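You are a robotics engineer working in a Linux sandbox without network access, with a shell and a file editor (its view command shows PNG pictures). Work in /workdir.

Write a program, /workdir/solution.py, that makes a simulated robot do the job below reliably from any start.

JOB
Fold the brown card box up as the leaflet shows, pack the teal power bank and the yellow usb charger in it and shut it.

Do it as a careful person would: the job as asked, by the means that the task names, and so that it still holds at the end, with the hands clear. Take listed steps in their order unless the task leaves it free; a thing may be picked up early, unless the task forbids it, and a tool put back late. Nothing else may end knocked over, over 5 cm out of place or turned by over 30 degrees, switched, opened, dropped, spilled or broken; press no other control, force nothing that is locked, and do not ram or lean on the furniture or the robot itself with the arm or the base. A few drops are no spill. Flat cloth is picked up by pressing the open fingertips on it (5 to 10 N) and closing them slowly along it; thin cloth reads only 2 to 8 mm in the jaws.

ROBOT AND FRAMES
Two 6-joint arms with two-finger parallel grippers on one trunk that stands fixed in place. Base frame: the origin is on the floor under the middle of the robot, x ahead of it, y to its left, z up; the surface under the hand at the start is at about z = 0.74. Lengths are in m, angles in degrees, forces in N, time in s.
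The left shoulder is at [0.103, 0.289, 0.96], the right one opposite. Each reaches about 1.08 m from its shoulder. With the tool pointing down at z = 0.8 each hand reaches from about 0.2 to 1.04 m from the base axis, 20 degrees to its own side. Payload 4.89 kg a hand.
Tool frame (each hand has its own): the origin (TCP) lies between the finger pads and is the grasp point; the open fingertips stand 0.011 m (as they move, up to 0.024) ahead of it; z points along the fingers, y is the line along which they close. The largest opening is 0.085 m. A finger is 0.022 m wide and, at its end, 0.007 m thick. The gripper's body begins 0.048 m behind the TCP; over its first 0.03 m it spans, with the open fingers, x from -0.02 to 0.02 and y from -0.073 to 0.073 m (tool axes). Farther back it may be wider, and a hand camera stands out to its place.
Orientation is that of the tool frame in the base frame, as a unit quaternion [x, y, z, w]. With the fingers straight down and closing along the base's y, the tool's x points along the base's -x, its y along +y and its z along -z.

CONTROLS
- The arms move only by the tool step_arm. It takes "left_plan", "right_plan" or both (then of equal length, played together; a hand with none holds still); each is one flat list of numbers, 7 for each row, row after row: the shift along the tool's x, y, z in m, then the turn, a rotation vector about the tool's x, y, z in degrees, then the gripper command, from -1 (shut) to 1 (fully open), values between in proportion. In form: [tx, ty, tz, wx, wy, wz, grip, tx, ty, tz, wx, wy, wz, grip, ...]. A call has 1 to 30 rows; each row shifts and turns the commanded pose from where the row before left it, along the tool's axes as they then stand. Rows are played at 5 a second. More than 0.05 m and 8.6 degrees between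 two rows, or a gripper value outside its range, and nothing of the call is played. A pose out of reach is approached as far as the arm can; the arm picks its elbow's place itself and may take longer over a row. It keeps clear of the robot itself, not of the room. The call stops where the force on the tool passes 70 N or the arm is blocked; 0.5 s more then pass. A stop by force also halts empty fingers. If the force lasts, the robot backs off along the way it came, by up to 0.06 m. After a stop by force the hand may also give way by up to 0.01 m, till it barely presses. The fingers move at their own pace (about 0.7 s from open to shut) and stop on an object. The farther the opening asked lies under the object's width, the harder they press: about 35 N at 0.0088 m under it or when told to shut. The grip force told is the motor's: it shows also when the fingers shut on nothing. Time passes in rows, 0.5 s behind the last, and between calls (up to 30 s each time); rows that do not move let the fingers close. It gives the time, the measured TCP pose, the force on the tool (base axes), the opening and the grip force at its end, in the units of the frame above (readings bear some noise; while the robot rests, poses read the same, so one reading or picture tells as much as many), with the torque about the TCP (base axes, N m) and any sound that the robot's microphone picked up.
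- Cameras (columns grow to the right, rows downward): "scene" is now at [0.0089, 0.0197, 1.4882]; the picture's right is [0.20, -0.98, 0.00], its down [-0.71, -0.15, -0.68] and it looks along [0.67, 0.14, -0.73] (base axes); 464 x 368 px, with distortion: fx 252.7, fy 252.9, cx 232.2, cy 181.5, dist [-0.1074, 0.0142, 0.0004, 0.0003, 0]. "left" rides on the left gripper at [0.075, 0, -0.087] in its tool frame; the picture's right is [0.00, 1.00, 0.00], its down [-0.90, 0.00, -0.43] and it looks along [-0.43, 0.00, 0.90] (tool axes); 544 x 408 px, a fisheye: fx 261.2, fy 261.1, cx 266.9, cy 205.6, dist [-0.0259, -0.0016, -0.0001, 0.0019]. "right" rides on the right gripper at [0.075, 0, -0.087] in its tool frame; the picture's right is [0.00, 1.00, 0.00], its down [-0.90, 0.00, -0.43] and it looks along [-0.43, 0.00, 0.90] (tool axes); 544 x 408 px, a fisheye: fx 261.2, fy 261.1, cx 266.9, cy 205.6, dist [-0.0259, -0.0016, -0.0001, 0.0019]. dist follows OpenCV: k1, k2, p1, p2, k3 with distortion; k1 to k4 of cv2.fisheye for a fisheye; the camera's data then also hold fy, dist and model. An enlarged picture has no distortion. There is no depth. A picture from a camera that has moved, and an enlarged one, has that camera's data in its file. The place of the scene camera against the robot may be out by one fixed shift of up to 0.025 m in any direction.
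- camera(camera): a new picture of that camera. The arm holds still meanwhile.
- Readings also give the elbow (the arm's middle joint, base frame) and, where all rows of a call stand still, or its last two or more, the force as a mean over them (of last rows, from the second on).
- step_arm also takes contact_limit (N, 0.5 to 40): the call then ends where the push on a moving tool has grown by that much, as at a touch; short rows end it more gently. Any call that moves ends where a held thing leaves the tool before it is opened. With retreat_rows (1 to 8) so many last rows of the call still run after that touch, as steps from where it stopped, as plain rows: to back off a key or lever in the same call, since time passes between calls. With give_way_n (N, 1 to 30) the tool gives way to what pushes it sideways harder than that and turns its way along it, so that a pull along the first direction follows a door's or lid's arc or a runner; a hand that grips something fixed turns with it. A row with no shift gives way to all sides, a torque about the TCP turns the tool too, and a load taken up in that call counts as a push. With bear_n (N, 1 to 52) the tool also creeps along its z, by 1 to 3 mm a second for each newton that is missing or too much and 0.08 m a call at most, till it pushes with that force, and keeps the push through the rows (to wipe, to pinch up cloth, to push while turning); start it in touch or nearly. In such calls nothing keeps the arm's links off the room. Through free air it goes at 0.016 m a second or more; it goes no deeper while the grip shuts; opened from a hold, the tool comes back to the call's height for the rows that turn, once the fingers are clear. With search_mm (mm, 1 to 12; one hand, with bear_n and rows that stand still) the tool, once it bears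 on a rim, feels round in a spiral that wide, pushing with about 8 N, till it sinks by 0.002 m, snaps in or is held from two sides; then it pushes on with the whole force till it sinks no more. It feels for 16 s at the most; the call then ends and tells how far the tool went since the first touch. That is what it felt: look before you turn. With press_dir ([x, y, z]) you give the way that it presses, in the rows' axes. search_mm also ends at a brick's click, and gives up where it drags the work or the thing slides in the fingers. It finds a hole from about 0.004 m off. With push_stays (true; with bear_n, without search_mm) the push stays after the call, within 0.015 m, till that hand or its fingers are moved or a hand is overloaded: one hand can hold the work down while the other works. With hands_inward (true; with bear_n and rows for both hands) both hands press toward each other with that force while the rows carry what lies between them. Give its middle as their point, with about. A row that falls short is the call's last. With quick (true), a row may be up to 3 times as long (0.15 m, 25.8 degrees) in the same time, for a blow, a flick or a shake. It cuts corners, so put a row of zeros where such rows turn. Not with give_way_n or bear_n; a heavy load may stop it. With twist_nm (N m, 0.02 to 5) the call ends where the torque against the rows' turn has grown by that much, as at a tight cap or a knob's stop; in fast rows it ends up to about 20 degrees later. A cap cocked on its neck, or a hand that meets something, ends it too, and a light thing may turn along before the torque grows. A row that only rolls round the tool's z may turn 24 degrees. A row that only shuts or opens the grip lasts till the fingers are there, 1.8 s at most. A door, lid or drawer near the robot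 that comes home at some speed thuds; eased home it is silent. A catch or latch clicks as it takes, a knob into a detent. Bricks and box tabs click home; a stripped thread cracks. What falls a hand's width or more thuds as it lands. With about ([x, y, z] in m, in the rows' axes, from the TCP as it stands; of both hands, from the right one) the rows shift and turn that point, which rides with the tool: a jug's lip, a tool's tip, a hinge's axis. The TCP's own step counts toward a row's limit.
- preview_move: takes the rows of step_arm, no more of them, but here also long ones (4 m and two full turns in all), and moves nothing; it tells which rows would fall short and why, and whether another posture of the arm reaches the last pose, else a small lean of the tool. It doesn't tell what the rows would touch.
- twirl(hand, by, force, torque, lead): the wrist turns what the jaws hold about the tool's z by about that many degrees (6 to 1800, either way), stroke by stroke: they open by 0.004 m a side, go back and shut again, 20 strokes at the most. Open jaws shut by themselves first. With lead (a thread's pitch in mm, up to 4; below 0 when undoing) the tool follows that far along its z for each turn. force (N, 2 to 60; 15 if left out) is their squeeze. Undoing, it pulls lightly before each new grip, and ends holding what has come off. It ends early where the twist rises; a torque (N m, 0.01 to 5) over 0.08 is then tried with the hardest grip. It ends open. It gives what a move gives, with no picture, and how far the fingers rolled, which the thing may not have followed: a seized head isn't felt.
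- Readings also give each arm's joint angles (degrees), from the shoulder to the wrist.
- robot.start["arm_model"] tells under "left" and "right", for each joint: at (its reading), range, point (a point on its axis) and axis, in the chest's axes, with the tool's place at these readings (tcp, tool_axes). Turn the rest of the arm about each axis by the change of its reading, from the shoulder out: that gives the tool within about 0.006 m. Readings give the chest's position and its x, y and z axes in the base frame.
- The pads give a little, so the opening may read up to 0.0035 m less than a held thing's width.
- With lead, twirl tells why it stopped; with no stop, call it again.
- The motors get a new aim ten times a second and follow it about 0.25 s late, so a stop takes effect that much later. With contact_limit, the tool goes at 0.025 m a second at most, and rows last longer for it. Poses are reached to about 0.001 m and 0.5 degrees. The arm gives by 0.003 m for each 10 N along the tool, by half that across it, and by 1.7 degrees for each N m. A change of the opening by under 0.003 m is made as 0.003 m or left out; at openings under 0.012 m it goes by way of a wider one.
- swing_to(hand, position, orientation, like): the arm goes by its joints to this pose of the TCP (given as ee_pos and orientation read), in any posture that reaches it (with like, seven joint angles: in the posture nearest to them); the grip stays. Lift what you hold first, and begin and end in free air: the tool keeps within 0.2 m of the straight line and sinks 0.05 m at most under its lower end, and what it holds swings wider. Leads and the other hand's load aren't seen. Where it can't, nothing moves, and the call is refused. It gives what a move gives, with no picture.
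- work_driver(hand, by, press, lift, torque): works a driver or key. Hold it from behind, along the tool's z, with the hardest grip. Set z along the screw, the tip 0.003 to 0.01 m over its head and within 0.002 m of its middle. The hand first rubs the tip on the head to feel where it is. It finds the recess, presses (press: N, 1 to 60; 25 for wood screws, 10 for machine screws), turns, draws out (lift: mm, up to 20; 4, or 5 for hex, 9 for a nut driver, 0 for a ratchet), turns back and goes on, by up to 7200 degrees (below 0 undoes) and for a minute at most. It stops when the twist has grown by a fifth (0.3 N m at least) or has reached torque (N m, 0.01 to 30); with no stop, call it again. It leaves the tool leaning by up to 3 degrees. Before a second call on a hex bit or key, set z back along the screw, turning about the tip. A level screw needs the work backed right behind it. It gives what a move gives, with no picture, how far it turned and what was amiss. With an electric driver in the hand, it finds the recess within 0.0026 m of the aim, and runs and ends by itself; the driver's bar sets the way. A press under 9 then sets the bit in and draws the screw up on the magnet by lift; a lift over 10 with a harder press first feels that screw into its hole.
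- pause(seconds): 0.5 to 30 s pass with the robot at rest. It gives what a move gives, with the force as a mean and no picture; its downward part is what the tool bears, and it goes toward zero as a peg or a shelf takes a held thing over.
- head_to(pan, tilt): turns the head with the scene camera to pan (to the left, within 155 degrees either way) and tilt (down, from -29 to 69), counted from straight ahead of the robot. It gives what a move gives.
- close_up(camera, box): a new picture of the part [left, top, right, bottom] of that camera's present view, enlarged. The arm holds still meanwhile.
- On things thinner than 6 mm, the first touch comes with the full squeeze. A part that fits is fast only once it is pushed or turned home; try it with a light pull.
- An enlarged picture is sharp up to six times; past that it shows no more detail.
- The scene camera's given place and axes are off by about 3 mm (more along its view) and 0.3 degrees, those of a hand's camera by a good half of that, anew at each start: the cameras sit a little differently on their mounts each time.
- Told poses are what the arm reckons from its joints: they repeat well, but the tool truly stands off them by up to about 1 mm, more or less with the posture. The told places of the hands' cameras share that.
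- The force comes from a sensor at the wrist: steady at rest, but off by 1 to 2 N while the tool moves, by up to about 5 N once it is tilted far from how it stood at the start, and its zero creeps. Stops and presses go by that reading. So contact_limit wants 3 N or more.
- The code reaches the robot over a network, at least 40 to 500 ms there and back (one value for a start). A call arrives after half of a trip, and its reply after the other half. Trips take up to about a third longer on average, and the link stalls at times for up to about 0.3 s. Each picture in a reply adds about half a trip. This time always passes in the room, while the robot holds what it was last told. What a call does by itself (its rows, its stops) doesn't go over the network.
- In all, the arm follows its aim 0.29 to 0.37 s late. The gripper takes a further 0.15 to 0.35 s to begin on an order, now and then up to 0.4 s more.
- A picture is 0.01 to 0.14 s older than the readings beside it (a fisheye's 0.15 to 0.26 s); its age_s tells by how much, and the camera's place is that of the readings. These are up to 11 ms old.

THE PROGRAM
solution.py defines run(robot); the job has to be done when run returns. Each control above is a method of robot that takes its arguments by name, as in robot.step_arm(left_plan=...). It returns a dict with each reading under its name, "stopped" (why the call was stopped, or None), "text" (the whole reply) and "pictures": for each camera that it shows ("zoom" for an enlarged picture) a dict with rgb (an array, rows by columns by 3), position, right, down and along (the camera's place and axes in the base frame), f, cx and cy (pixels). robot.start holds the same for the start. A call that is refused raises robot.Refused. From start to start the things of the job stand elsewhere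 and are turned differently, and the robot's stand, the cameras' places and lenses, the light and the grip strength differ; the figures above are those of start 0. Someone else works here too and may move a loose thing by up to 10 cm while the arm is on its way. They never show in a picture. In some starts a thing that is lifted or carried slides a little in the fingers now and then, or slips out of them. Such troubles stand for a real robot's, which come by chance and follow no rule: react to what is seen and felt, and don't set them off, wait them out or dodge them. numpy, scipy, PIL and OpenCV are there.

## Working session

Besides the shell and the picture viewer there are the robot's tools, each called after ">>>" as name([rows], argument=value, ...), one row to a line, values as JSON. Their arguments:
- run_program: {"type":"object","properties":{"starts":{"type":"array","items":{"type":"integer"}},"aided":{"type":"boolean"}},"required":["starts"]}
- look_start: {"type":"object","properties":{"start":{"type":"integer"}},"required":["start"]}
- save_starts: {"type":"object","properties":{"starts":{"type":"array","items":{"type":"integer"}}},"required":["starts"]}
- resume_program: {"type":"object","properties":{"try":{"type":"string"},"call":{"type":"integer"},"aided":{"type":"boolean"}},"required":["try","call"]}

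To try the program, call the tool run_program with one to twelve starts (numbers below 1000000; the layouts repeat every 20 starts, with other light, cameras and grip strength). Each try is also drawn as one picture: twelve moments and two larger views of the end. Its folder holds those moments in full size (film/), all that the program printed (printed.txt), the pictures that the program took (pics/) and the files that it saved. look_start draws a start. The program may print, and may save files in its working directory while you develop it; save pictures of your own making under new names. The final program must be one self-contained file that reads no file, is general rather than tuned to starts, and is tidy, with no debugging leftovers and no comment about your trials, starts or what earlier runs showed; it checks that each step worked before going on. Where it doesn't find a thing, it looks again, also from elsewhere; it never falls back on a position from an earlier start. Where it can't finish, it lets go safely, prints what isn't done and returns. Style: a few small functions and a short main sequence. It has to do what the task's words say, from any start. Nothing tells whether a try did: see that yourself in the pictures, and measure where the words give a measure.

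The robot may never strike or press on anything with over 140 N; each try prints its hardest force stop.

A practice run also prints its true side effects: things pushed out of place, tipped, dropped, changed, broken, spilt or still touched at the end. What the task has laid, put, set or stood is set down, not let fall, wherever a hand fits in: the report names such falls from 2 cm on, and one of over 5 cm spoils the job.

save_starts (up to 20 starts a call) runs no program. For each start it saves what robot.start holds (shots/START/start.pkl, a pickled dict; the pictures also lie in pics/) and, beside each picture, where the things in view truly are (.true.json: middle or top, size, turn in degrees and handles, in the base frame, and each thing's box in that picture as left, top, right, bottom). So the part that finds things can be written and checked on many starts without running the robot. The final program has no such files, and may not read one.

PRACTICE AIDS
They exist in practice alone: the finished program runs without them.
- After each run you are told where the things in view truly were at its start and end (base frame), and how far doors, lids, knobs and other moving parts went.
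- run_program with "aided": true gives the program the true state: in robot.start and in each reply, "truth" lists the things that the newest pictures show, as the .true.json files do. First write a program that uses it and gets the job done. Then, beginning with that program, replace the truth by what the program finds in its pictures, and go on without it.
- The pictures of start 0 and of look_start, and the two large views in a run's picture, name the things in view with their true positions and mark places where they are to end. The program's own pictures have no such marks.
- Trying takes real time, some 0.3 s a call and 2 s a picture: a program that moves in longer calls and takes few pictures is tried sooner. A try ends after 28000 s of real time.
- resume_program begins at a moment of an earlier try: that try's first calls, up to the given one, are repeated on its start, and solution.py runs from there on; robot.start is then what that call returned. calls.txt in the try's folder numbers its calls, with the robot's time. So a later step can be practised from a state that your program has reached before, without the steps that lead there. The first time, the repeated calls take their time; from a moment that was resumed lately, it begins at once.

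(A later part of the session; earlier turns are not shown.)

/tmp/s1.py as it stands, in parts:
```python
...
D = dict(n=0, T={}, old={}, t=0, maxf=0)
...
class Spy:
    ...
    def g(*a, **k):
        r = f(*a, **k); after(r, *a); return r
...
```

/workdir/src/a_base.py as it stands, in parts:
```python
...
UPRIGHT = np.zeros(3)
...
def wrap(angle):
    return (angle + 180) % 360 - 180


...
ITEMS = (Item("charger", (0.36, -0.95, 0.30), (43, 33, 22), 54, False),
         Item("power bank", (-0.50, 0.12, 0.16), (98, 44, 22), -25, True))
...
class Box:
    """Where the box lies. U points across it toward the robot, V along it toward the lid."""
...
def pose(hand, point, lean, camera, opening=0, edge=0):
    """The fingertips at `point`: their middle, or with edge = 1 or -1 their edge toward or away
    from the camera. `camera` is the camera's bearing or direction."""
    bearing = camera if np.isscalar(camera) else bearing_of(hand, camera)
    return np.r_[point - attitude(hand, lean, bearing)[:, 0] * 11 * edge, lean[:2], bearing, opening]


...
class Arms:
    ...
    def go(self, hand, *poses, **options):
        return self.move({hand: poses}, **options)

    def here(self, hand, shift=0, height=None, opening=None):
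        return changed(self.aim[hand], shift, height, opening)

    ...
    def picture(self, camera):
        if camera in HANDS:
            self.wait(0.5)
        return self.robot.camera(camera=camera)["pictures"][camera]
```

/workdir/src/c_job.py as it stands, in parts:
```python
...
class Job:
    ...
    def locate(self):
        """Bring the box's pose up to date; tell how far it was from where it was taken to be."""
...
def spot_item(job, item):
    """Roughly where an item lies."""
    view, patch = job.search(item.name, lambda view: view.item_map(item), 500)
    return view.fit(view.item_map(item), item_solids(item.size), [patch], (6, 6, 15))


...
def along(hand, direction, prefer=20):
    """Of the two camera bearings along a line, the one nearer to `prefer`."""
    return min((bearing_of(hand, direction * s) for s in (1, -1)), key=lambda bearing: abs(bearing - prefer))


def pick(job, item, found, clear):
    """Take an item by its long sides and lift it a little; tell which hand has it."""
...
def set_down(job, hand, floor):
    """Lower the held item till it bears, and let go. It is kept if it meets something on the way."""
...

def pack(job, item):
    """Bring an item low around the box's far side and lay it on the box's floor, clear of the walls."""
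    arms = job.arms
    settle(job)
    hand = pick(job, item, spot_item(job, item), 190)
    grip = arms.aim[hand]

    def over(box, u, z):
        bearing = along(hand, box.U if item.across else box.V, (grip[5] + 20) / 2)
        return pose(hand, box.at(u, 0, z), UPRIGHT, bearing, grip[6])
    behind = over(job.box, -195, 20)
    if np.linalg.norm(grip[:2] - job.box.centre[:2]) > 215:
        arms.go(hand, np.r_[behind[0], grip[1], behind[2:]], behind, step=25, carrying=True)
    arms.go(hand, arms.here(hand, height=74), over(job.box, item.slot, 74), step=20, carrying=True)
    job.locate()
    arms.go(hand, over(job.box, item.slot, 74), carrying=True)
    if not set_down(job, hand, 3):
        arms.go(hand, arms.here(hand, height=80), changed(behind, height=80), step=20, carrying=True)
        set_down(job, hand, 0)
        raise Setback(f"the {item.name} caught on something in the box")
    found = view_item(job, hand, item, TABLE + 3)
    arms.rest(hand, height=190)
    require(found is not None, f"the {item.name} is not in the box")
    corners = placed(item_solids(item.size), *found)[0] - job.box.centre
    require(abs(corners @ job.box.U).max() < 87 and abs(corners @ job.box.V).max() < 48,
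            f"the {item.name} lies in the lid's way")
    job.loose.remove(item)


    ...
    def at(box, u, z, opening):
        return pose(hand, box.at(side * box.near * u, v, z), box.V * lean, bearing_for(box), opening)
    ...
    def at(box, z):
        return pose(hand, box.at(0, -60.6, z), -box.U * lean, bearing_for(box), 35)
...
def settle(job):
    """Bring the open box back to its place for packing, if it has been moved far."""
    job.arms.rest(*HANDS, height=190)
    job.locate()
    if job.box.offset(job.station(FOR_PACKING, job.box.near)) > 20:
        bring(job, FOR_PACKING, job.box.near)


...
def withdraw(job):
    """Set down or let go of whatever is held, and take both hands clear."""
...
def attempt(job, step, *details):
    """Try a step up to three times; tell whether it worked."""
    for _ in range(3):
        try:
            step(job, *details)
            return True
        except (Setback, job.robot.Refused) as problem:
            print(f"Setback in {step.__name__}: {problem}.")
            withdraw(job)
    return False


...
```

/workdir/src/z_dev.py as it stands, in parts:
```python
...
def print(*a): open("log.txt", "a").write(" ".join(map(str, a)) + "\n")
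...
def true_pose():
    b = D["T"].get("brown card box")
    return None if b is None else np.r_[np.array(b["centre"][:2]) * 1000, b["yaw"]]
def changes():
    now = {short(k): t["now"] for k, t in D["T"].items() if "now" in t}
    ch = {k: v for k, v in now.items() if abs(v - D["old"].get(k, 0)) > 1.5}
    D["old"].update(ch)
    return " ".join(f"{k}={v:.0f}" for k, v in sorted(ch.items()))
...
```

View /workdir/runs/044_start1009/film.png

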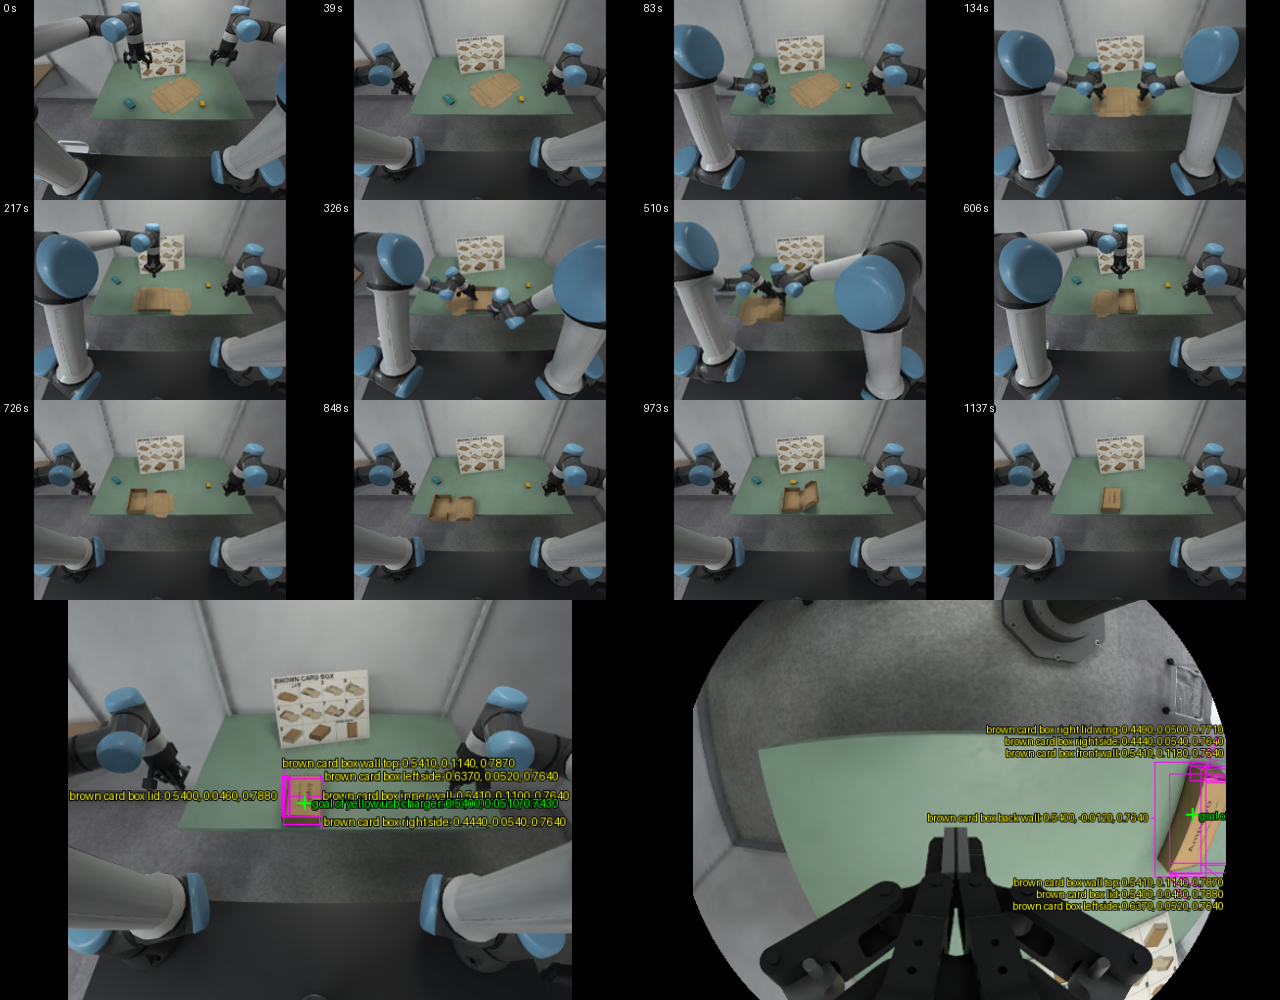

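```bash
cd /workdir && sed -n 335,425p runs/044_start1009/calls.txt | tr '\n' ';'; echo; ls runs/044_start1009/pics | tr '\n' ' '
```

```text
335 894.6 s step_arm;336 898.4 s step_arm;337 901.0 s step_arm;338 902.6 s step_arm;339 906.0 s step_arm;340 906.2 s close_up;341 907.1 s close_up;342 907.6 s camera;343 911.4 s step_arm;344 912.7 s pause;345 913.0 s camera;346 914.3 s step_arm;347 917.5 s step_arm;348 919.3 s step_arm;349 921.1 s step_arm;350 922.7 s step_arm;351 927.1 s step_arm;352 928.7 s step_arm;353 930.5 s step_arm;354 932.0 s step_arm;355 933.6 s step_arm;356 938.1 s step_arm;357 938.4 s close_up;358 939.0 s camera;359 943.4 s step_arm;360 944.7 s pause;361 945.0 s camera;362 946.3 s step_arm;363 949.5 s step_arm;364 951.3 s step_arm;365 953.1 s step_arm;366 954.7 s step_arm;367 959.2 s step_arm;368 960.7 s step_arm;369 962.3 s step_arm;370 964.1 s step_arm;371 965.6 s step_arm;372 967.2 s step_arm;373 972.1 s step_arm;374 972.5 s close_up;375 973.0 s camera;376 978.0 s step_arm;377 979.3 s pause;378 979.6 s camera;379 981.5 s step_arm;380 982.8 s pause;381 983.1 s camera;382 984.5 s step_arm;383 987.7 s step_arm;384 989.5 s step_arm;385 991.3 s step_arm;386 992.8 s step_arm;387 997.0 s step_arm;388 997.3 s close_up;389 998.7 s step_arm;390 1002.1 s step_arm;391 1004.1 s step_arm;392 1005.8 s step_arm;393 1007.8 s step_arm;394 1009.1 s pause;395 1009.4 s camera;396 1013.9 s step_arm;397 1014.2 s close_up;398 1014.8 s camera;399 1018.9 s step_arm;400 1020.2 s pause;401 1020.5 s camera;402 1021.9 s step_arm;403 1025.0 s step_arm;404 1026.9 s step_arm;405 1028.6 s step_arm;406 1030.2 s step_arm;407 1035.0 s step_arm;408 1038.3 s step_arm;409 1038.6 s close_up;410 1040.1 s step_arm;411 1043.4 s step_arm;412 1045.4 s step_arm;413 1047.2 s step_arm;414 1049.1 s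 step_arm;415 1050.4 s pause;416 1050.7 s camera;417 1055.1 s step_arm;418 1056.7 s step_arm;419 1060.5 s pause;420 1060.8 s close_up;421 1061.5 s close_up;422 1062.1 s close_up;423 1066.0 s step_arm;424 1066.3 s close_up;425 1068.6 s step_arm;
000_left.json 000_left.png 000_right.json 000_right.png 000_scene.json 000_scene.png 005_scene.json 005_scene.png 008_left.json 008_left.png 012_right.json 012_right.png 014_scene.json 014_scene.png 015_zoom.json 015_zoom.png 019_right.json 019_right.png 023_right.json 023_right.png 026_zoom.json 026_zoom.png 027_zoom.json 027_zoom.png 028_scene.json 028_scene.png 031_right.json 031_right.png 035_right.json 035_right.png 051_scene.json 051_scene.png 054_left.json 054_left.png 058_left.json 058_left.png 074_scene.json 074_scene.png 075_zoom.json 075_zoom.png 077_zoom.json 077_zoom.png 085_zoom.json 085_zoom.png 086_zoom.json 086_zoom.png 089_zoom.json 089_zoom.png 095_zoom.json 095_zoom.png 097_zoom.json 097_zoom.png 101_right.json 101_right.png 105_right.json 105_right.png 107_zoom.json 107_zoom.png 108_zoom.json 108_zoom.png 110_scene.json 110_scene.png 111_zoom.json 111_zoom.png 113_zoom.json 113_zoom.png 131_left.json 131_left.png 132_scene.json 132_scene.png 133_zoom.json 133_zoom.png 135_zoom.json 135_zoom.png 145_zoom.json 145_zoom.png 148_zoom.json 148_zoom.png 165_right.json 165_right.png 166_scene.json 166_scene.png 167_zoom.json 167_zoom.png 169_zoom.json 169_zoom.png 190_right.json 190_right.png 191_scene.json 191_scene.png 193_zoom.json 193_zoom.png 202_zoom.json 202_zoom.png 207_zoom.json 207_zoom.png 218_zoom.json 218_zoom.png 247_scene.json 247_scene.png 249_zoom.json 249_zoom.png 254_zoom.json 254_zoom.png 276_left.json 276_left.png 277_scene.json 277_scene.png 278_zoom.json 278_zoom.png 281_zoom.json 281_zoom.png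 289_zoom.json 289_zoom.png 291_zoom.json 291_zoom.png 306_left.json 306_left.png 307_scene.json 307_scene.png 308_zoom.json 308_zoom.png 311_zoom.json 311_zoom.png 321_zoom.json 321_zoom.png 323_zoom.json 323_zoom.png 337_right.json 337_right.png 338_scene.json 338_scene.png 339_zoom.json 339_zoom.png 342_zoom.json 342_zoom.png 350_zoom.json 350_zoom.png 352_zoom.json 352_zoom.png 364_zoom.json 364_zoom.png 365_scene.json 365_scene.png 367_zoom.json 367_zoom.png 372_zoom.json 372_zoom.png 387_zoom.json 387_zoom.png 388_zoom.json 388_zoom.png 389_scene.json 389_scene.png 392_right.json 392_right.png 404_zoom.json 404_zoom.png 405_scene.json 405_scene.png 408_right.json 408_right.png 421_zoom.json 421_zoom.png 422_scene.json 422_scene.png 425_left.json 425_left.png 428_left.json 428_left.png 435_zoom.json 435_zoom.png 442_left.json 442_left.png 444_zoom.json 444_zoom.png 445_scene.json 445_scene.png 448_left.json 448_left.png 456_zoom.json 456_zoom.png 463_left.json 463_left.png 467_zoom.json 467_zoom.png 468_zoom.json 468_zoom.png 469_zoom.json 469_zoom.png 471_zoom.json 471_zoom.png 499_zoom.json 499_zoom.png 500_zoom.json 500_zoom.png 501_zoom.json 501_zoom.png 
```

```bash
cd /workdir && cat src/z_dev.py; echo ------; cat mk; echo ------; cat ex.py; echo ------; cat lg; echo; echo -----; cat res.py; echo -----; cat fl
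```

```text
# ======== dev hooks (not part of the final program)
import json, traceback
np.set_printoptions(precision=1, suppress=True, linewidth=200)
_print = print
def print(*a): open("log.txt", "a").write(" ".join(map(str, a)) + "\n")
D = dict(n=0, T={}, old={}, t=0, maxf=0)
def short(k): return "".join(w[0] for w in k.replace("brown card box ", "").split())
def true_pose():
    b = D["T"].get("brown card box")
    return None if b is None else np.r_[np.array(b["centre"][:2]) * 1000, b["yaw"]]
def changes():
    now = {short(k): t["now"] for k, t in D["T"].items() if "now" in t}
    ch = {k: v for k, v in now.items() if abs(v - D["old"].get(k, 0)) > 1.5}
    D["old"].update(ch)
    return " ".join(f"{k}={v:.0f}" for k, v in sorted(ch.items()))
class Spy:
    def __init__(s, robot): s.r = robot; s.Refused = robot.Refused; s.start = robot.start
    def __getattr__(s, name):
        def call(**k):
            r = getattr(s.r, name)(**k); D["n"] += 1
            D["t"] = r.get("time_s", D["t"])
            for t in r.get("truth") or []: D["T"][t["name"]] = t
            if name in ("camera", "close_up"):
                open("truth.jsonl", "a").write(json.dumps(dict(n=D["n"], call=name, k=k, T={short(n): {a: t.get(a) for a in ("centre", "yaw", "now", "tilt")} for n, t in D["T"].items()})) + "\n")
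            extra = [l[:150] for l in r["text"].split("\n") if l and not l.startswith(("time_s", "left_", "right_", "left joints", "right joints", "chest", "head pan", "stops so far"))] if name in ("step_arm", "pause") else []
            if extra: print(f"   [{D['n']}]", *extra)
            F = [np.linalg.norm(r[h + "_wrist_force"]) for h in HANDS if h + "_wrist_force" in r]
            c = changes() if VERBOSE or name == "pause" else ""
            open("full.txt", "a").write(f"[{D['n']}] {name} {true_pose()} " + " ".join(f"{short(k)}={t['now']:.0f}" for k, t in sorted(D['T'].items()) if abs(t.get('now', 0)) > 1) + " " + " ".join(f"{np.array(r[h+'_ee_pos'])*1000}{np.array(r[h+'_wrist_force'])}{r[h+'_grip_width']*1000:.1f}" for h in HANDS if h + "_ee_pos" in r) + "\n")
            if c: print(f"   [{D['n']}] {c}")
            if F and max(F) > 32: print(f"   [{D['n']}] force", *[f"{f:.0f}" for f in F])
            return r
        return call
VERBOSE = False
def spy(owner, name, after):
    f = getattr(owner, name) if owner else globals()[name]
    def g(*a, **k):
        r = f(*a, **k); after(r, *a); return r
    g.__name__ = name
    if owner: setattr(owner, name, g)
    else: globals()[name] = g
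def err(job):
    t = true_pose()
    if t is None: return job.box.pose
    e = job.box.pose - t; e[2] = wrap(e[2]); return e
spy(Job, "match", lambda r, *a: D.__setitem__("agree", r[1]))
def after_locate(r, job):
    e = err(job); D.setdefault("errs", []).append(e)
    open("errs.txt", "a").write(f"{D['n']} {job.box.pose} {e} {D['agree']:.2f}\n")
    if abs(e[:2]).max() > 3.2 or abs(e[2]) > 1.1 or D["agree"] < 0.93: print(f"   [{D['n']}] locate err {e} agree {D['agree']:.2f} moved {r:.0f}")
spy(Job, "locate", after_locate)
spy(Job, "measure", lambda r, job, view, *names: print(f"   [{D['n']}] measured", *zip(names, map(float, r)), changes()) or (D["agree"] < 0.93 and print(f"   [{D['n']}] low agreement in measure {D['agree']:.2f}")))
spy(None, "calibrate", lambda r, job: print("   edge", job.edge * (1, 1000), "fix", job.fix, "err", err(job)) or D.__setitem__("errs", []))
spy(None, "drag", lambda r, job, target, turn: print(f"   [{D['n']}] dragged", true_pose(), "for", target.pose))
def item_state(job, hand):
    return [(short(n), (np.array(t["centre"]) * 1000 - job.arms.aim[hand][:3]).round(), t["yaw"], t.get("tilt")) for n, t in D["T"].items() if "box" not in n and "leaf" not in n and np.linalg.norm(np.array(t["centre"]) * 1000 - job.arms.aim[hand][:3]) < 100]
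_sd = set_down
def set_down(job, hand, floor):
    print(f"   [{D['n']}] in hand", item_state(job, hand)); r = _sd(job, hand, floor); print(f"   [{D['n']}] set", r, item_state(job, hand)); return r
spy(None, "pick", lambda r, job, item, *a: print(f"   [{D['n']}] picked", item.name, job.arms.width(r)))
_attempt = attempt
def attempt(job, step, *details):
    if step.__name__ != "make_room": print(f"[{D['n']}] t={D['t']:.0f} {step.__name__}", *[getattr(d, "name", d) for d in details], "|", true_pose(), changes())
    open("state.jsonl", "a").write(json.dumps(dict(n=D["n"], step=step.__name__, fix=list(job.fix), edge=list(job.edge), box=None if job.box is None else list(job.box.pose), folds=[[k, float(v)] for k, v in job.folds.items()], loose=[i.name for i in job.loose], aim={h: list(job.arms.aim[h]) for h in HANDS}, clicks=job.arms.clicks)) + "\n")
    return _attempt(job, step, *details)
_run = run
def run(robot):
    _run(Spy(robot))
    print(f"[{D['n']}] t={D['t']:.0f} end", true_pose(), changes(), "| locate err mean", np.mean(D.get("errs", [[0]]), 0), "sd", np.std(D.get("errs", [[0]]), 0))
------
#!/bin/bash
# ./mk -> dev build; ./mk final -> clean build; ./mk X.py -> dev build + extra file
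if [ "$1" = final ]; then cat src/a_base.py src/b_vision.py src/c_job.py > solution.py; else cat src/a_base.py src/b_vision.py src/c_job.py src/z_dev.py "$@" > solution.py; fi
python3 -m py_compile solution.py
------
"""python3 ex.py RUN STEP CALL FILE : solution that restores the state of that step and runs exp(job) of FILE (resume at CALL)"""
import sys,json,subprocess
run,step,call,f=sys.argv[1:5]
s=[x for x in map(json.loads,open(f'runs/{run}/state.jsonl')) if x['step']==step][0]
open('/tmp/x.py','w').write(f'''
STATE={s!r}
def S(job,tag,keys="fw wt iw lfe rfe ls rs"):
    now={{short(k):t["now"] for k,t in D["T"].items() if "now" in t}}; a=job.arms
    print(tag,*[f"{{k}}={{now.get(k,0):.0f}}" for k in keys.split()],*[f"{{h[0]}}{{a.force(h)}}{{a.width(h):.1f}}" for h in HANDS],true_pose())
'''+open(f).read()+f'''
def run(robot):
    D["n"]={call}; job=Job(Spy(robot)); job.scene=job.arms.picture("scene")
    job.fix=np.array(STATE["fix"]); job.edge=np.array(STATE["edge"]); job.box=Box(*STATE["box"])
    job.folds={{(k if isinstance(k,str) else tuple(k)):v for k,v in STATE["folds"]}}; job.loose=[i for i in ITEMS if i.name in STATE["loose"]]
    for h in HANDS: job.arms.adopt(h,0 if job.arms.width(h)<14 else job.arms.width(h))
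    try: exp(job)
    except Setback as e: print("setback",e)
''')
subprocess.run(['./mk','/tmp/x.py'])
------
#!/bin/bash
# ./lg N -> only the unusual lines of the last N runs' logs, and the end state
for r in $(ls runs | tail -$1); do echo "=== $r"; python3 - runs/$r <<'P'
import sys,re
step=""; meas=[]
for l in open(sys.argv[1]+"/log.txt",errors="ignore"):
    l=re.sub(r'out of reach, approached as far as the arm can|; the commanded pose.*','',l.rstrip())
    m=re.match(r'\[(\d+)\] t=\d+ (\w+)',l)
    if m and m.group(2)!="end": step=m.group(2); continue
    if " measured " in l: meas+=[v[:-2] for v in re.findall(r', (-?[\d.]+)\)(?!,)',l)]; continue
    if re.match(r'   \[\d+\] ([a-z]+=-?\d+ ?)+$',l) or re.search(r'in hand|picked|force on the tool changed|dragged|set True|heard: click, click$',l): continue
    if "locate err" in l and step=="survey" and " end " not in l: continue
    if re.search(r'\] force (\d+) (\d+)',l) and step=="roll_front" and max(map(int,l.split()[-2:]))<50: continue
    print(step[:10],l.strip()[:190])
print("measured",*meas)
t=open(sys.argv[1]+"/full.txt").read().strip().split("\n")[-1]; print("final",*re.findall(r'[a-z]+=-?\d+',t))
P
done

-----
"""python3 res.py RUN STEP [nth] [LAST_STEP] -> builds solution.py that goes on from that step of that run; prints the call to resume from"""
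import sys,json,subprocess
run,step=sys.argv[1:3]; nth=int(sys.argv[3]) if len(sys.argv)>3 else 0; last=sys.argv[4] if len(sys.argv)>4 else None
S=[json.loads(l) for l in open(f'runs/{run}/state.jsonl')]
s=[x for x in S if x['step']==step][nth]
open('/tmp/x.py','w').write(f'''
STATE={s!r}; ROOM={'ROOM' in __import__('os').environ}
_init=Job.__init__
def init(job,robot):
    D["n"]=STATE["n"]; _init(job,robot); job.scene=job.arms.picture("scene")
    job.fix=np.array(STATE["fix"]); job.edge=np.array(STATE["edge"]); job.box=Box(*STATE["box"])
    job.folds={{(k if isinstance(k,str) else tuple(k)):v for k,v in STATE["folds"]}}; job.loose=[i for i in ITEMS if i.name in STATE["loose"]]
    job.arms.clicks=STATE["clicks"]
    for h in HANDS: job.arms.adopt(h,STATE["aim"][h][6]); job.arms.aim[h][5]+=360*round((STATE["aim"][h][5]-job.arms.aim[h][5])/360)
Job.__init__=init
_att2=attempt; GO=dict(on=False,k=0,done=False)
def attempt(job,step,*d):
    if not GO["on"]:
        if step.__name__=={step!r} and GO["k"]=={nth} and ROOM: _att2(job,make_room)
        if step.__name__!={step!r}: return True
        GO["k"]+=1
        if GO["k"]<={nth}: return True
        GO["on"]=True
    if GO["done"] and step.__name__!={last!r}: return True
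    if step in (fold_side,fold_wing): d=(job.box.near if (step.__name__[5:],job.box.near) not in job.folds else -job.box.near,)
    ok=_att2(job,step,*d)
    if step.__name__=={last!r}: GO["done"]=True
    return ok
''')
subprocess.run(['./mk','/tmp/x.py']); print('resume',run,'call',s['n'])
-----
#!/bin/bash
# ./fl RUN FROM TO "keys" [L|R] -> chosen crease angles and one hand's readings per call
python3 - "$@" <<'P'
import sys,re
run,a,b,keys=sys.argv[1],int(sys.argv[2]),int(sys.argv[3]),sys.argv[4].split(); side=sys.argv[5] if len(sys.argv)>5 else "LR"
for l in open(f'runs/{run}/full.txt'):
    n=int(l[1:l.index(']')])
    if a<=n<=b:
        ang=dict(re.findall(r' ([a-z]+)=(-?\d+)',l)); H=re.findall(r'\[[^\[\]]*\]\[[^\[\]]*\][\d.]+',l)
        box=re.search(r'\] (\w+) (\[[^\]]*\])',l)
        print(n,box.group(1)[:4],re.sub(r'\s+',' ',box.group(2)),' '.join(f"{k}={ang.get(k,0)}" for k in keys),*[re.sub(r'\s+',' ',h) for h,s in zip(H,"LR") if s in side])
P
```

```bash
cd /workdir && cat src/b_vision.py; grep -H "Setback" runs/03[4-9]*/printed.txt runs/04*/printed.txt | cut -c1-170
```

```text
# ---------------------------------------------------------------- seeing
# A colour is (log red/green, log blue/green) relative to the table top, and a tolerance.
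CARD = (0.35, -0.17, 0.085)
GREY = (0.17, 0.11, 0.08)


def project(picture, points):
    """The pixels at which a camera sees points that are given relative to it."""
    x, y, z = (points @ np.array(picture[axis], np.float32) for axis in ("right", "down", "along"))
    k, radius = picture.get("dist"), np.hypot(x, y) + 1e-6
    if picture.get("model") == "fisheye":
        angle = np.arctan2(radius, z)
        scale = angle * np.polyval([k[3], k[2], k[1], k[0], 1], angle ** 2) / radius
    else:
        scale = 1 / np.maximum(z, 1)
        if k is not None:
            scale = scale * np.polyval([k[4], k[1], k[0], 1], (radius * scale) ** 2)
    return picture["cx"] + picture["f"] * x * scale, picture["cy"] + picture.get("fy", picture["f"]) * y * scale


def climb(score, start, steps):
    """The values near `start` that give the best score."""
    best = np.array(start, float)
    for size in (1, 0.25):
        simplex = np.vstack([np.zeros(len(best)), np.eye(len(best)) * size])
        found = minimize(lambda x: -score(best + x * steps), simplex[0], method="Nelder-Mead",
                         options={"initial_simplex": simplex, "xatol": 0.008, "fatol": 1e9})
        best = best + found.x * steps
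    return best


class View:
    """A picture laid out on the table top, where the outlines of shapes are matched to colours."""

    def __init__(self, picture, centre, half, pitch, fix=(0, 0, 0, 0), askew=31):
        self.eye = np.array(picture["position"]) * 1000 + fix[:3]
        self.centre, self.pitch, self.count = np.array([*centre[:2], TABLE]), pitch, int(2 * half / pitch)
        self.axes = spin(UP * askew)[:, :2]  # keeps the box's edges off the pixel rows
        line = (np.arange(self.count) - self.count / 2) * pitch
        self.points = (self.centre + np.stack(np.meshgrid(line, line), -1) @ self.axes.T).astype(np.float32)
        column, row = project(picture, ((self.points - self.eye) @ spin(UP * fix[3])).astype(np.float32))
        rgb = cv2.GaussianBlur(picture["rgb"].astype(np.float32), (0, 0), 0.8)
        rgb = cv2.remap(rgb, column.astype(np.float32), row.astype(np.float32), cv2.INTER_LINEAR)
        tint = np.log(rgb[..., ::2] + 4) - np.log(rgb[..., 1:2] + 4)
        sample, light = tint[::6, ::6].reshape(-1, 2), rgb[::6, ::6, 1].ravel()
        usable = (light > 35) & (sample[:, 1] - sample[:, 0] < 0.33)
        require(usable.sum() > 50, "the table is not in view")
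        green = usable & (sample[:, 0] < np.percentile(sample[usable, 0], 8) + 0.08)
        self.tint = tint - np.median(sample[green], axis=0)
        self.lit = rgb.max(-1) > 0.33 * np.median(light[green])

    def blend(self, colour):
        """Per pixel: from -1 (table) to 1 (this colour), and how surely it is one of the two."""
        direction = np.array(colour[:2], np.float32)
        share = self.tint @ direction / (direction @ direction)
        aside = np.linalg.norm(self.tint - np.maximum(share, -0.2)[..., None] * direction, axis=-1)
        return np.clip(4 * share - 2, -1, 1), np.clip(2.5 - 2 * aside / colour[2], 0, 1) * self.lit

    def card_map(self, edge):
        """1 on the card, -1 on the table or the floor, 0 on whatever may hide them."""
        value, sure = self.blend(CARD)
        return value * sure - (1 - sure) * (self.lit & (self.points[..., 0] < edge))

    def item_map(self, item):
        value, sure = self.blend(item.colour)
        return value * sure - (1 - sure) * self.lit

    def table_map(self):
        value, sure = self.blend(GREY)
        return -value * sure

    def cover(self, solids):
        mask = np.zeros((self.count, self.count), np.uint8)
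        for corners in solids:
            rays = corners - self.eye
            ground = self.eye + rays * (TABLE - self.eye[2]) / rays[:, 2:]
            pixels = (ground - self.centre) @ self.axes / self.pitch + self.count / 2
            cv2.fillConvexPoly(mask, cv2.convexHull(np.round(pixels * 16).astype(np.int32)), 1, shift=4)
        return mask

    def distance_from(self, mask):
        return cv2.distanceTransform((~mask).astype(np.uint8), cv2.DIST_L2, 5) * self.pitch

    def score(self, values, solids):
        mask = self.cover(solids)
        return cv2.mean(values, mask)[0] * cv2.countNonZero(mask) * self.pitch ** 2

    def agreement(self, values, solids):
        """The overlap of the shape and the colour, as a share of both together."""
        inside = self.cover(solids)
        around = cv2.blur(inside * 255, (int(50 / self.pitch),) * 2) > 0
        both = np.sum((values > 0.5) & (inside > 0))
        either = np.sum((values > 0.5) & around) + np.sum((values < -0.5) & (inside > 0))
        return both / max(either, 0.3 * np.sum(inside), 1)

    def blob(self, values, least):
        """The middle and the long direction of the largest patch, if it has `least` square mm."""
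        mask = cv2.morphologyEx((values > 0).astype(np.uint8), cv2.MORPH_CLOSE, np.ones((3, 3)))
        count, labels, stats, _ = cv2.connectedComponentsWithStats(mask)
        areas = stats[1:, cv2.CC_STAT_AREA] * self.pitch ** 2
        if count < 2 or areas.max() < least:
            return None
        points = self.points[labels == 1 + areas.argmax()][:, :2].astype(float)
        long = np.linalg.eigh(np.cov(points.T))[1][:, 1]
        return np.r_[points.mean(0), np.degrees(np.arctan2(long[1], long[0]))]

    def fit(self, values, solids, starts, steps=(12, 12, 4), z=TABLE):
        """The best x, y and yaw of a shape, searched from each of the starts."""
        def score(guess):
            return self.score(values, placed(solids, *guess, z))
        return max((climb(score, start, np.array(steps)) for start in starts), key=score)

    def fit_blank(self, values, start):
        """The flat blank's x, y and yaw, and how much higher than told the camera must be."""
        flat = card_solids({})
        return climb(lambda guess: self.score(values, placed(flat, *guess[:3], TABLE - guess[3])),
                     [*start, 0], np.array([4, 4, 1, 8]))

    def fit_edge(self, x):
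        """Where the table's near edge crosses the middle of this view."""
        values, y = self.table_map(), self.centre[1]
        top = [slab([(0, -130), (150, -130), (150, 130), (0, 130)], 0)]
        places = x + np.arange(-150, 151, 5.0) * min(self.pitch, 1)
        inside = [self.score(values, placed(top, place, y, 0)) -
                  self.score(values, placed(top, place - 150, y, 0)) for place in places]
        require(max(inside) > 4000, "the table's edge is not in view")
        start = places[np.argmax(inside)]
        return climb(lambda guess: self.score(values, placed(top, guess[0], y, guess[1])) -
                     self.score(values, placed(top, guess[0], y, guess[1] + 180)), [start, 0], np.array([4, 2]))[0]

runs/044_start1002/printed.txt:Setback in pack: it slipped out of the fingers.
runs/044_start1004/printed.txt:Setback in make_room: the charger is not in the fingers.
runs/044_start1009/printed.txt:Setback in pack: it slipped out of the fingers.
runs/044_start1009/printed.txt:Setback in pack: it slipped out of the fingers.
runs/044_start1012/printed.txt:Setback in pack: the charger is not in the fingers.
runs/044_start1012/printed.txt:Setback in pack: it slipped out of the fingers.
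```

```bash
cd /workdir && grep -aH "Setback\|held thing left" runs/03[3-9]*/log.txt runs/04*/log.txt | grep -a "pack\|make_room" | cut -c1-170; echo; for r in runs/041*; do echo $r; grep -a -n "pack\|in hand\|picked\| set \| shut" $r/log.txt | cut -c1-150 | tail -9; done | head -60; ls runs | grep -v "^04[14]\|^038" | tr '\n' ' '
```

```text
runs/041_start1
55:   [353] picked charger 32.9
56:   [357] in hand [('yuc', array([-0.,  7.,  9.]), -90.0, 0)]
57:   [361] set True [('yuc', array([ -0.,   8., -61.]), -90.0, 0)]
58:[364] t=918 pack power bank | [541. -52.   0.] 
59:   [374] picked power bank 43.9
60:   [378] in hand [('tpb', array([-0., -1.,  8.]), -179.0, 0), ('yuc', array([-79.,   8., -60.]), -90.0, 0)]
61:   [382] set True [('tpb', array([ -0.,  -1., -61.]), -179.0, 0)]
62:[385] t=959 shut | [541. -52.   0.] 
65:The box is folded, packed and shut.
runs/041_start19
58:   [354] picked charger 32.800000000000004
60:   [358] in hand [('yuc', array([0., 7., 6.]), -92.0, 0)]
61:   [362] set True [('yuc', array([  1.,   6., -61.]), -91.0, 0)]
62:[365] t=964 pack power bank | [491.  52. 179.] 
63:   [376] picked power bank 44.0
65:   [380] in hand [('tpb', array([3., 1., 6.]), 179.0, 0), ('yuc', array([-77.,   8., -60.]), -91.0, 0)]
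66:   [384] set True [('tpb', array([  3.,  -0., -61.]), 178.0, 0), ('yuc', array([-77.,   8., -61.]), -91.0, 0)]
67:[387] t=1007 shut | [491.  52. 179.] 
70:The box is folded, packed and shut.
runs/041_start20
55:   [346] picked charger 32.7
56:   [350] in hand [('yuc', array([ 1., -9.,  7.]), 90.0, 0)]
57:   [354] set True [('yuc', array([  1.,  -9., -61.]), 90.0, 0)]
58:[357] t=910 pack power bank | [ 542.   52. -180.] 
59:   [368] picked power bank 44.1
60:   [372] in hand [('tpb', array([ 1., -0.,  7.]), 0.0, 0), ('yuc', array([-77.,  -8., -60.]), 90.0, 0)]
61:   [376] set True [('tpb', array([  2.,  -0., -61.]), 0.0, 0), ('yuc', array([-77.,  -8., -61.]), 90.0, 0)]
62:[379] t=951 shut | [ 542.   52. -180.] 
65:The box is folded, packed and shut.
runs/041_start25
55:   [349] picked charger 32.800000000000004
56:   [353] in hand [('yuc', array([1., 7., 6.]), -90.0, 0)]
57:   [357] set True [('yuc', array([  0.,   6., -61.]), -90.0, 0)]
58:[360] t=859 pack power bank | [591.  50. 180.] 
59:   [370] picked power bank 44.1
60:   [374] in hand [('tpb', array([ 1., -0.,  8.]), 180.0, 0), ('yuc', array([-78.,   7., -60.]), -90.0, 0)]
61:   [378] set True [('tpb', array([  1.,   1., -61.]), 180.0, 0), ('yuc', array([-78.,   7., -61.]), -90.0, 0)]
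62:[381] t=896 shut | [591.  50. 180.] 
65:The box is folded, packed and shut.
runs/041_start28
53:   [331] picked charger 32.800000000000004
54:   [335] in hand [('yuc', array([4., 9., 7.]), -91.0, 0)]
55:   [339] set True [('yuc', array([  4.,   9., -61.]), -91.0, 0)]
56:[342] t=805 pack power bank | [392.  53. 180.] 
57:   [352] picked power bank 44.0
58:   [356] in hand [('tpb', array([ 3., -1.,  7.]), 180.0, 0), ('yuc', array([-75.,  10., -60.]), -91.0, 0)]
59:   [360] set True [('tpb', array([  3.,  -1., -61.]), 180.0, 0), ('yuc', array([-75.,  10., -61.]), -91.0, 0)]
60:[363] t=839 shut | [392.  53. 180.] 
63:The box is folded, packed and shut.
runs/041_start30
52:   [326] picked charger 32.800000000000004
53:   [330] in hand [('yuc', array([-0.,  9.,  8.]), -90.0, 0)]
54:   [334] set True [('yuc', array([ -0.,   9., -61.]), -90.0, 0)]
55:[337] t=964 pack power bank | [ 539.   50. -180.] 
56:   [347] picked power bank 44.1
57:   [351] in hand [('tpb', array([-1., -1.,  8.]), 179.0, 0)]
58:   [355] set True [('tpb', array([ -1.,  -1., -61.]), 179.0, 0)]
59:[358] t=1011 shut | [ 539.   50. -180.] 
62:The box is folded, packed and shut.
002_start3 003_start2 004_start2 005_start2 006_start2 007_start2 008_start2 009_start2 010_start2 011_start2 011_start22 012_start8 013_start2 014_start2 015_start2 016_start2 017_start2 018_start2 019_start2 020_start2 021_start2 022_start2 023_start2 024_start2 025_start2 026_start2 027_start2 028_start7 028_start8 029_start8 030_start8 031_start8 032_start8 033_start8 034_start10 034_start14 034_start18 034_start5 035_start18 036_start0 036_start12 036_start14 036_start17 036_start18 036_start7 037_start17 039_start19 040_start17 042_start28 043_start37 
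```

```bash
cd /workdir && python3 - <<'P'
from PIL import Image
import glob
def sheet(run,names,out):
    ims=[Image.open(f'runs/{run}/pics/{n}.png').convert('RGB') for n in names]
    ims=[im.crop((116,120,348,290)).resize((464,340),Image.LANCZOS) if 'scene' in n else im.resize((464,340)) for im,n in zip(ims,names)]
    S=Image.new('RGB',(464*3,340*((len(ims)+2)//3)))
    for i,im in enumerate(ims): S.paste(im,(464*(i%3),340*(i//3)))
    S.save(out)
sheet('044_start1009',['389_scene','405_scene','422_scene','392_right','408_right','428_left'],'/tmp/s1009.png')
P
ls runs/044_start1012/pics | grep png | tail -32 | tr '\n' ' '; ls runs/044_start1002/pics | grep png | tail -28 | tr '\n' ' '
```

```text
318_zoom.png 321_zoom.png 329_zoom.png 331_zoom.png 343_zoom.png 344_scene.png 346_zoom.png 351_zoom.png 366_zoom.png 367_zoom.png 368_scene.png 371_right.png 382_zoom.png 383_scene.png 386_right.png 394_zoom.png 401_right.png 403_zoom.png 404_scene.png 407_left.png 419_zoom.png 420_scene.png 423_left.png 430_zoom.png 437_left.png 440_zoom.png 441_zoom.png 442_zoom.png 444_zoom.png 472_zoom.png 473_zoom.png 474_zoom.png 339_zoom.png 347_zoom.png 349_zoom.png 361_zoom.png 362_scene.png 364_zoom.png 369_zoom.png 384_zoom.png 385_zoom.png 386_scene.png 389_right.png 401_zoom.png 402_scene.png 405_right.png 413_zoom.png 420_right.png 422_zoom.png 423_scene.png 426_left.png 434_zoom.png 441_left.png 444_zoom.png 445_zoom.png 446_zoom.png 448_zoom.png 476_zoom.png 477_zoom.png 478_zoom.png 
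```

View /tmp/s1009.png

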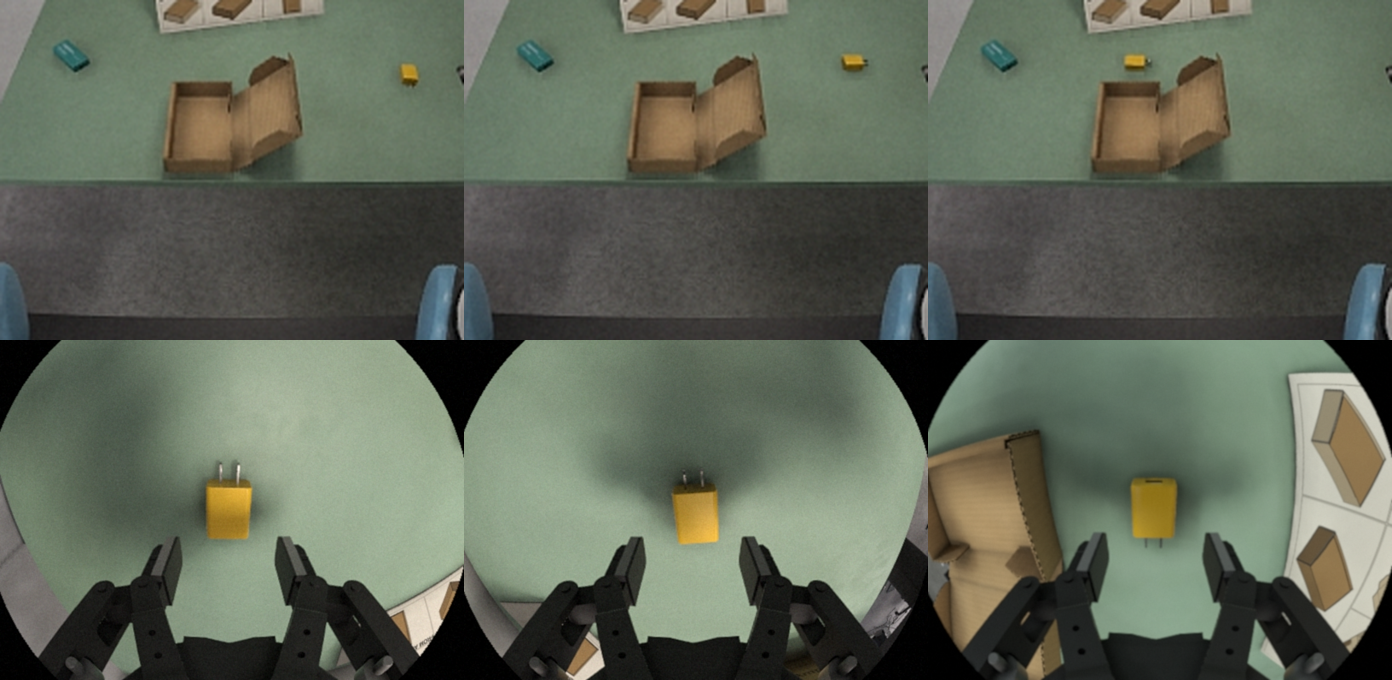

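```bash
cd /workdir && cp src/c_job.py old/c_job_v1.py && python3 - <<'P'
s=open('src/c_job.py').read()
old=s[s.index('def pack(job, item):'):s.index('    if not set_down(job, hand, 3):')]
new='''def pack(job, item):
    """Bring an item low around the box's far side and lay it on the box's floor, clear of the walls.

    It crosses the wall end first, so that the fingers have room to take it again if it slips there."""
    arms = job.arms
    settle(job)
    hand = pick(job, item, spot_item(job, item), 190)
    grip = arms.aim[hand]

    def over(u, z, line):
        return pose(hand, job.box.at(u, 0, z), UPRIGHT, along(hand, line), grip[6])
    behind = over(-195, 20, job.box.U)
    if np.linalg.norm(grip[:2] - job.box.centre[:2]) > 215:
        arms.go(hand, np.r_[behind[0], grip[1], behind[2:]], behind, step=25, carrying=True)
    job.locate()
    arms.go(hand, arms.here(hand, height=74), over(-25, 74, job.box.U), step=25, carrying=True)
    if not item.across:
        arms.go(hand, arms.here(hand, height=30), over(item.slot, 30, job.box.V), step=12, carrying=True)
'''
s=s.replace(old,new)
s=s.replace('''    """Try a step up to three times; tell whether it worked."""
    for _ in range(3):''','''    """Try a step a few times, and more often one in which an item may slip; tell whether it worked."""
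    for _ in range(8 if step in (make_room, pack) else 3):''')
open('src/c_job.py','w').write(s)
P
cat > /tmp/drop.py <<'E'
def where(job,item):
    job.arms.picture("scene")
    t=[t for n,t in D["T"].items() if item.name in n and "goal" not in n][0]; b=Box(*true_pose())
    c=np.array(t["centre"])*1000-b.centre
    return f"u={c@b.U:.0f} v={c@b.V:.0f} z={c[2]:.0f} yaw={wrap(t['yaw']-b.yaw):.0f} tilt={t.get('tilt')} box={true_pose()}"
def drop(job,item,u,moving):
    arms=job.arms; settle(job)
    hand=pick(job,item,spot_item(job,item),190); g=arms.aim[hand]
    o=lambda u,z,op=g[6]: pose(hand,job.box.at(u,0,z),UPRIGHT,along(hand,job.box.U),op)
    if np.linalg.norm(g[:2]-job.box.centre[:2])>215: arms.go(hand,np.r_[o(-195,20)[0],g[1],o(-195,20)[2:]],o(-195,20),step=25)
    arms.go(hand,arms.here(hand,height=74),o(-195 if moving else u,74),step=25)
    w=item.size[1]+8
    try:
        if moving: arms.go(hand,o(u-25,74),o(u,74,w),o(-25,74,w),step=25,carrying=True)
        else: arms.go(hand,*[o(u,74,w)]*4,carrying=True)
    except Setback as e: print("  ",e)
    withdraw(job)
    if item not in job.loose: job.loose.append(item)
def exp(job):
    for item in ITEMS:
        for u,moving in ((-125,0),(-102,0),(-92,0),(-68,0),(-110,1),(-80,1)):
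            drop(job,item,u,moving)
            print("DROP",item.name,u,moving,where(job,item))
            ok=attempt(job,pack,item)
            print("RESULT",ok,where(job,item))
            if not ok: return
    print("shut",attempt(job,shut),changes())
E
python3 - <<'P'
import json
for r in ('041_start25','041_start28','041_start20'):
    print(r,[ (x['step'],x['n']) for x in map(json.loads,open(f'/workdir/runs/{r}/state.jsonl')) if x['step'] in('pack','shut')])
P
```

```text
041_start25 [('pack', 339), ('pack', 360), ('shut', 381)]
041_start28 [('pack', 321), ('pack', 342), ('shut', 363)]
041_start20 [('pack', 333), ('pack', 357), ('shut', 379)]
```

```bash
cd /workdir && python3 ex.py 041_start28 pack 321 /tmp/drop.py
```

```text
(no output)
```

>>> resume_program(try="041_start28", call=321, aided=true)

```text
start 28: the program ran to its end; ended at 846 s after 56 calls; force stops 0; side effects: set box right side is still touched; picture: runs/045_start28/film.png
truly, at the start (base frame, m): brown card box middle [0.512, 0.03, 0.741], turned 146.0 degrees; teal power bank middle [0.478, 0.313, 0.751], turned -130.0 degrees; brown card box inside top [0.511, 0.028, 0.743], turned 146.0 degrees; yellow usb charger middle [0.595, -0.276, 0.751], turned -169.0 degrees; brown card box left lid wing middle [0.506, -0.173, 0.741], turned to 0.0 degrees (shut 90.0, open 0.0); brown card box left back ear middle [0.562, -0.108, 0.741], turned to 0.0 degrees (shut 90.0, open 0.0); brown card box lid flap middle [0.375, -0.174, 0.741], turned to 0.0 degrees (shut 90.0, open 0.0); brown card box lid middle [0.418, -0.11, 0.741], turned to -0.0 degrees (shut 90.0, open 0.0); brown card box left side middle [0.61, -0.037, 0.741], turned to 0.0 degrees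 (shut 90.0, open 0.0); brown card box back wall middle [0.463, -0.042, 0.741], turned to -0.0 degrees (shut 90.0, open 0.0); leaflet middle [0.85, -0.102, 0.873], turned -86.0 degrees; brown card box inner wall middle [0.589, 0.144, 0.741], turned to 0.0 degrees (shut 90.0, open 0.0); brown card box wall top middle [0.574, 0.123, 0.741], turned to -0.0 degrees (shut 90.0, open 0.0); brown card box left front ear middle [0.66, 0.037, 0.741], turned to -0.0 degrees (shut 90.0, open 0.0); brown card box right lid wing middle [0.326, -0.052, 0.741], turned to 0.0 degrees (shut 90.0, open 0.0); brown card box right front ear middle [0.463, 0.17, 0.741], turned to -0.0 degrees (shut 90.0, open 0.0)
truly, at the end (base frame, m): brown card box middle [0.392, 0.053, 0.741], turned 180.0 degrees; teal power bank middle [0.596, 0.384, 0.751], turned -130.0 degrees; brown card box inside top [0.392, 0.051, 0.743], turned 180.0 degrees; yellow usb charger middle [0.336, 0.053, 0.759], turned 90.0 degrees; brown card box right side middle [0.295, 0.053, 0.764], turned to 90.2 degrees (shut 90.0, open 0.0); brown card box right back ear middle [0.32, -0.006, 0.764], turned to 93.9 degrees (shut 90.0, open 0.0); brown card box wall top middle [0.392, 0.114, 0.787], turned to 85.6 degrees (shut 90.0, open 0.0); brown card box inner wall middle [0.392, 0.11, 0.765], turned to 93.4 degrees (shut 90.0, open 0.0); brown card box front wall middle [0.392, 0.117, 0.764], turned to 89.4 degrees (shut 90.0, open 0.0); brown card box back wall middle [0.391, -0.027, 0.758], turned to 45.3 degrees (shut 90.0, open 0.0); brown card box right lid wing middle [0.3, -0.073, 0.83], turned to 94.4 degrees (shut 90.0, open 0.0); brown card box left back ear middle [0.463, -0.005, 0.764], turned to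 97.2 degrees (shut 90.0, open 0.0); brown card box lid middle [0.391, -0.084, 0.816], turned to 0.6 degrees (shut 90.0, open 0.0); brown card box left side middle [0.489, 0.053, 0.764], turned to 89.3 degrees (shut 90.0, open 0.0); brown card box lid flap middle [0.391, -0.117, 0.875], turned to 69.8 degrees (shut 90.0, open 0.0); brown card box left lid wing middle [0.483, -0.074, 0.83], turned to 91.8 degrees (shut 90.0, open 0.0)
truly, parts that move: brown card box left lid wing turns from 90 (shut) to 0 (open) degrees: 0 at the start, 0 to 154.4 on the way, 91.8 at the end; brown card box left back ear turns from 90 (shut) to 0 (open) degrees: 0 at the start, 0 to 163.3 on the way, 97.2 at the end; brown card box lid flap turns from 90 (shut) to 0 (open) degrees: 0 at the start, 0 to 120.8 on the way, 69.8 at the end; brown card box lid turns from 90 (shut) to 0 (open) degrees: -0 at the start, -0 to 9.6 on the way, 0.6 at the end; brown card box left side turns from 90 (shut) to 0 (open) degrees: 0 at the start, 0 to 131.8 on the way, 89.3 at the end; brown card box back wall turns from 90 (shut) to 0 (open) degrees: -0 at the start, -0.1 to 90.2 on the way, 45.3 at the end; brown card box inner wall turns from 90 (shut) to 0 (open) degrees: 0 at the start, 0 to 110.2 on the way, 93.4 at the end; brown card box wall top turns from 90 (shut) to 0 (open) degrees: -0 at the start, -0 to 97.9 on the way, 85.6 at the end
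```

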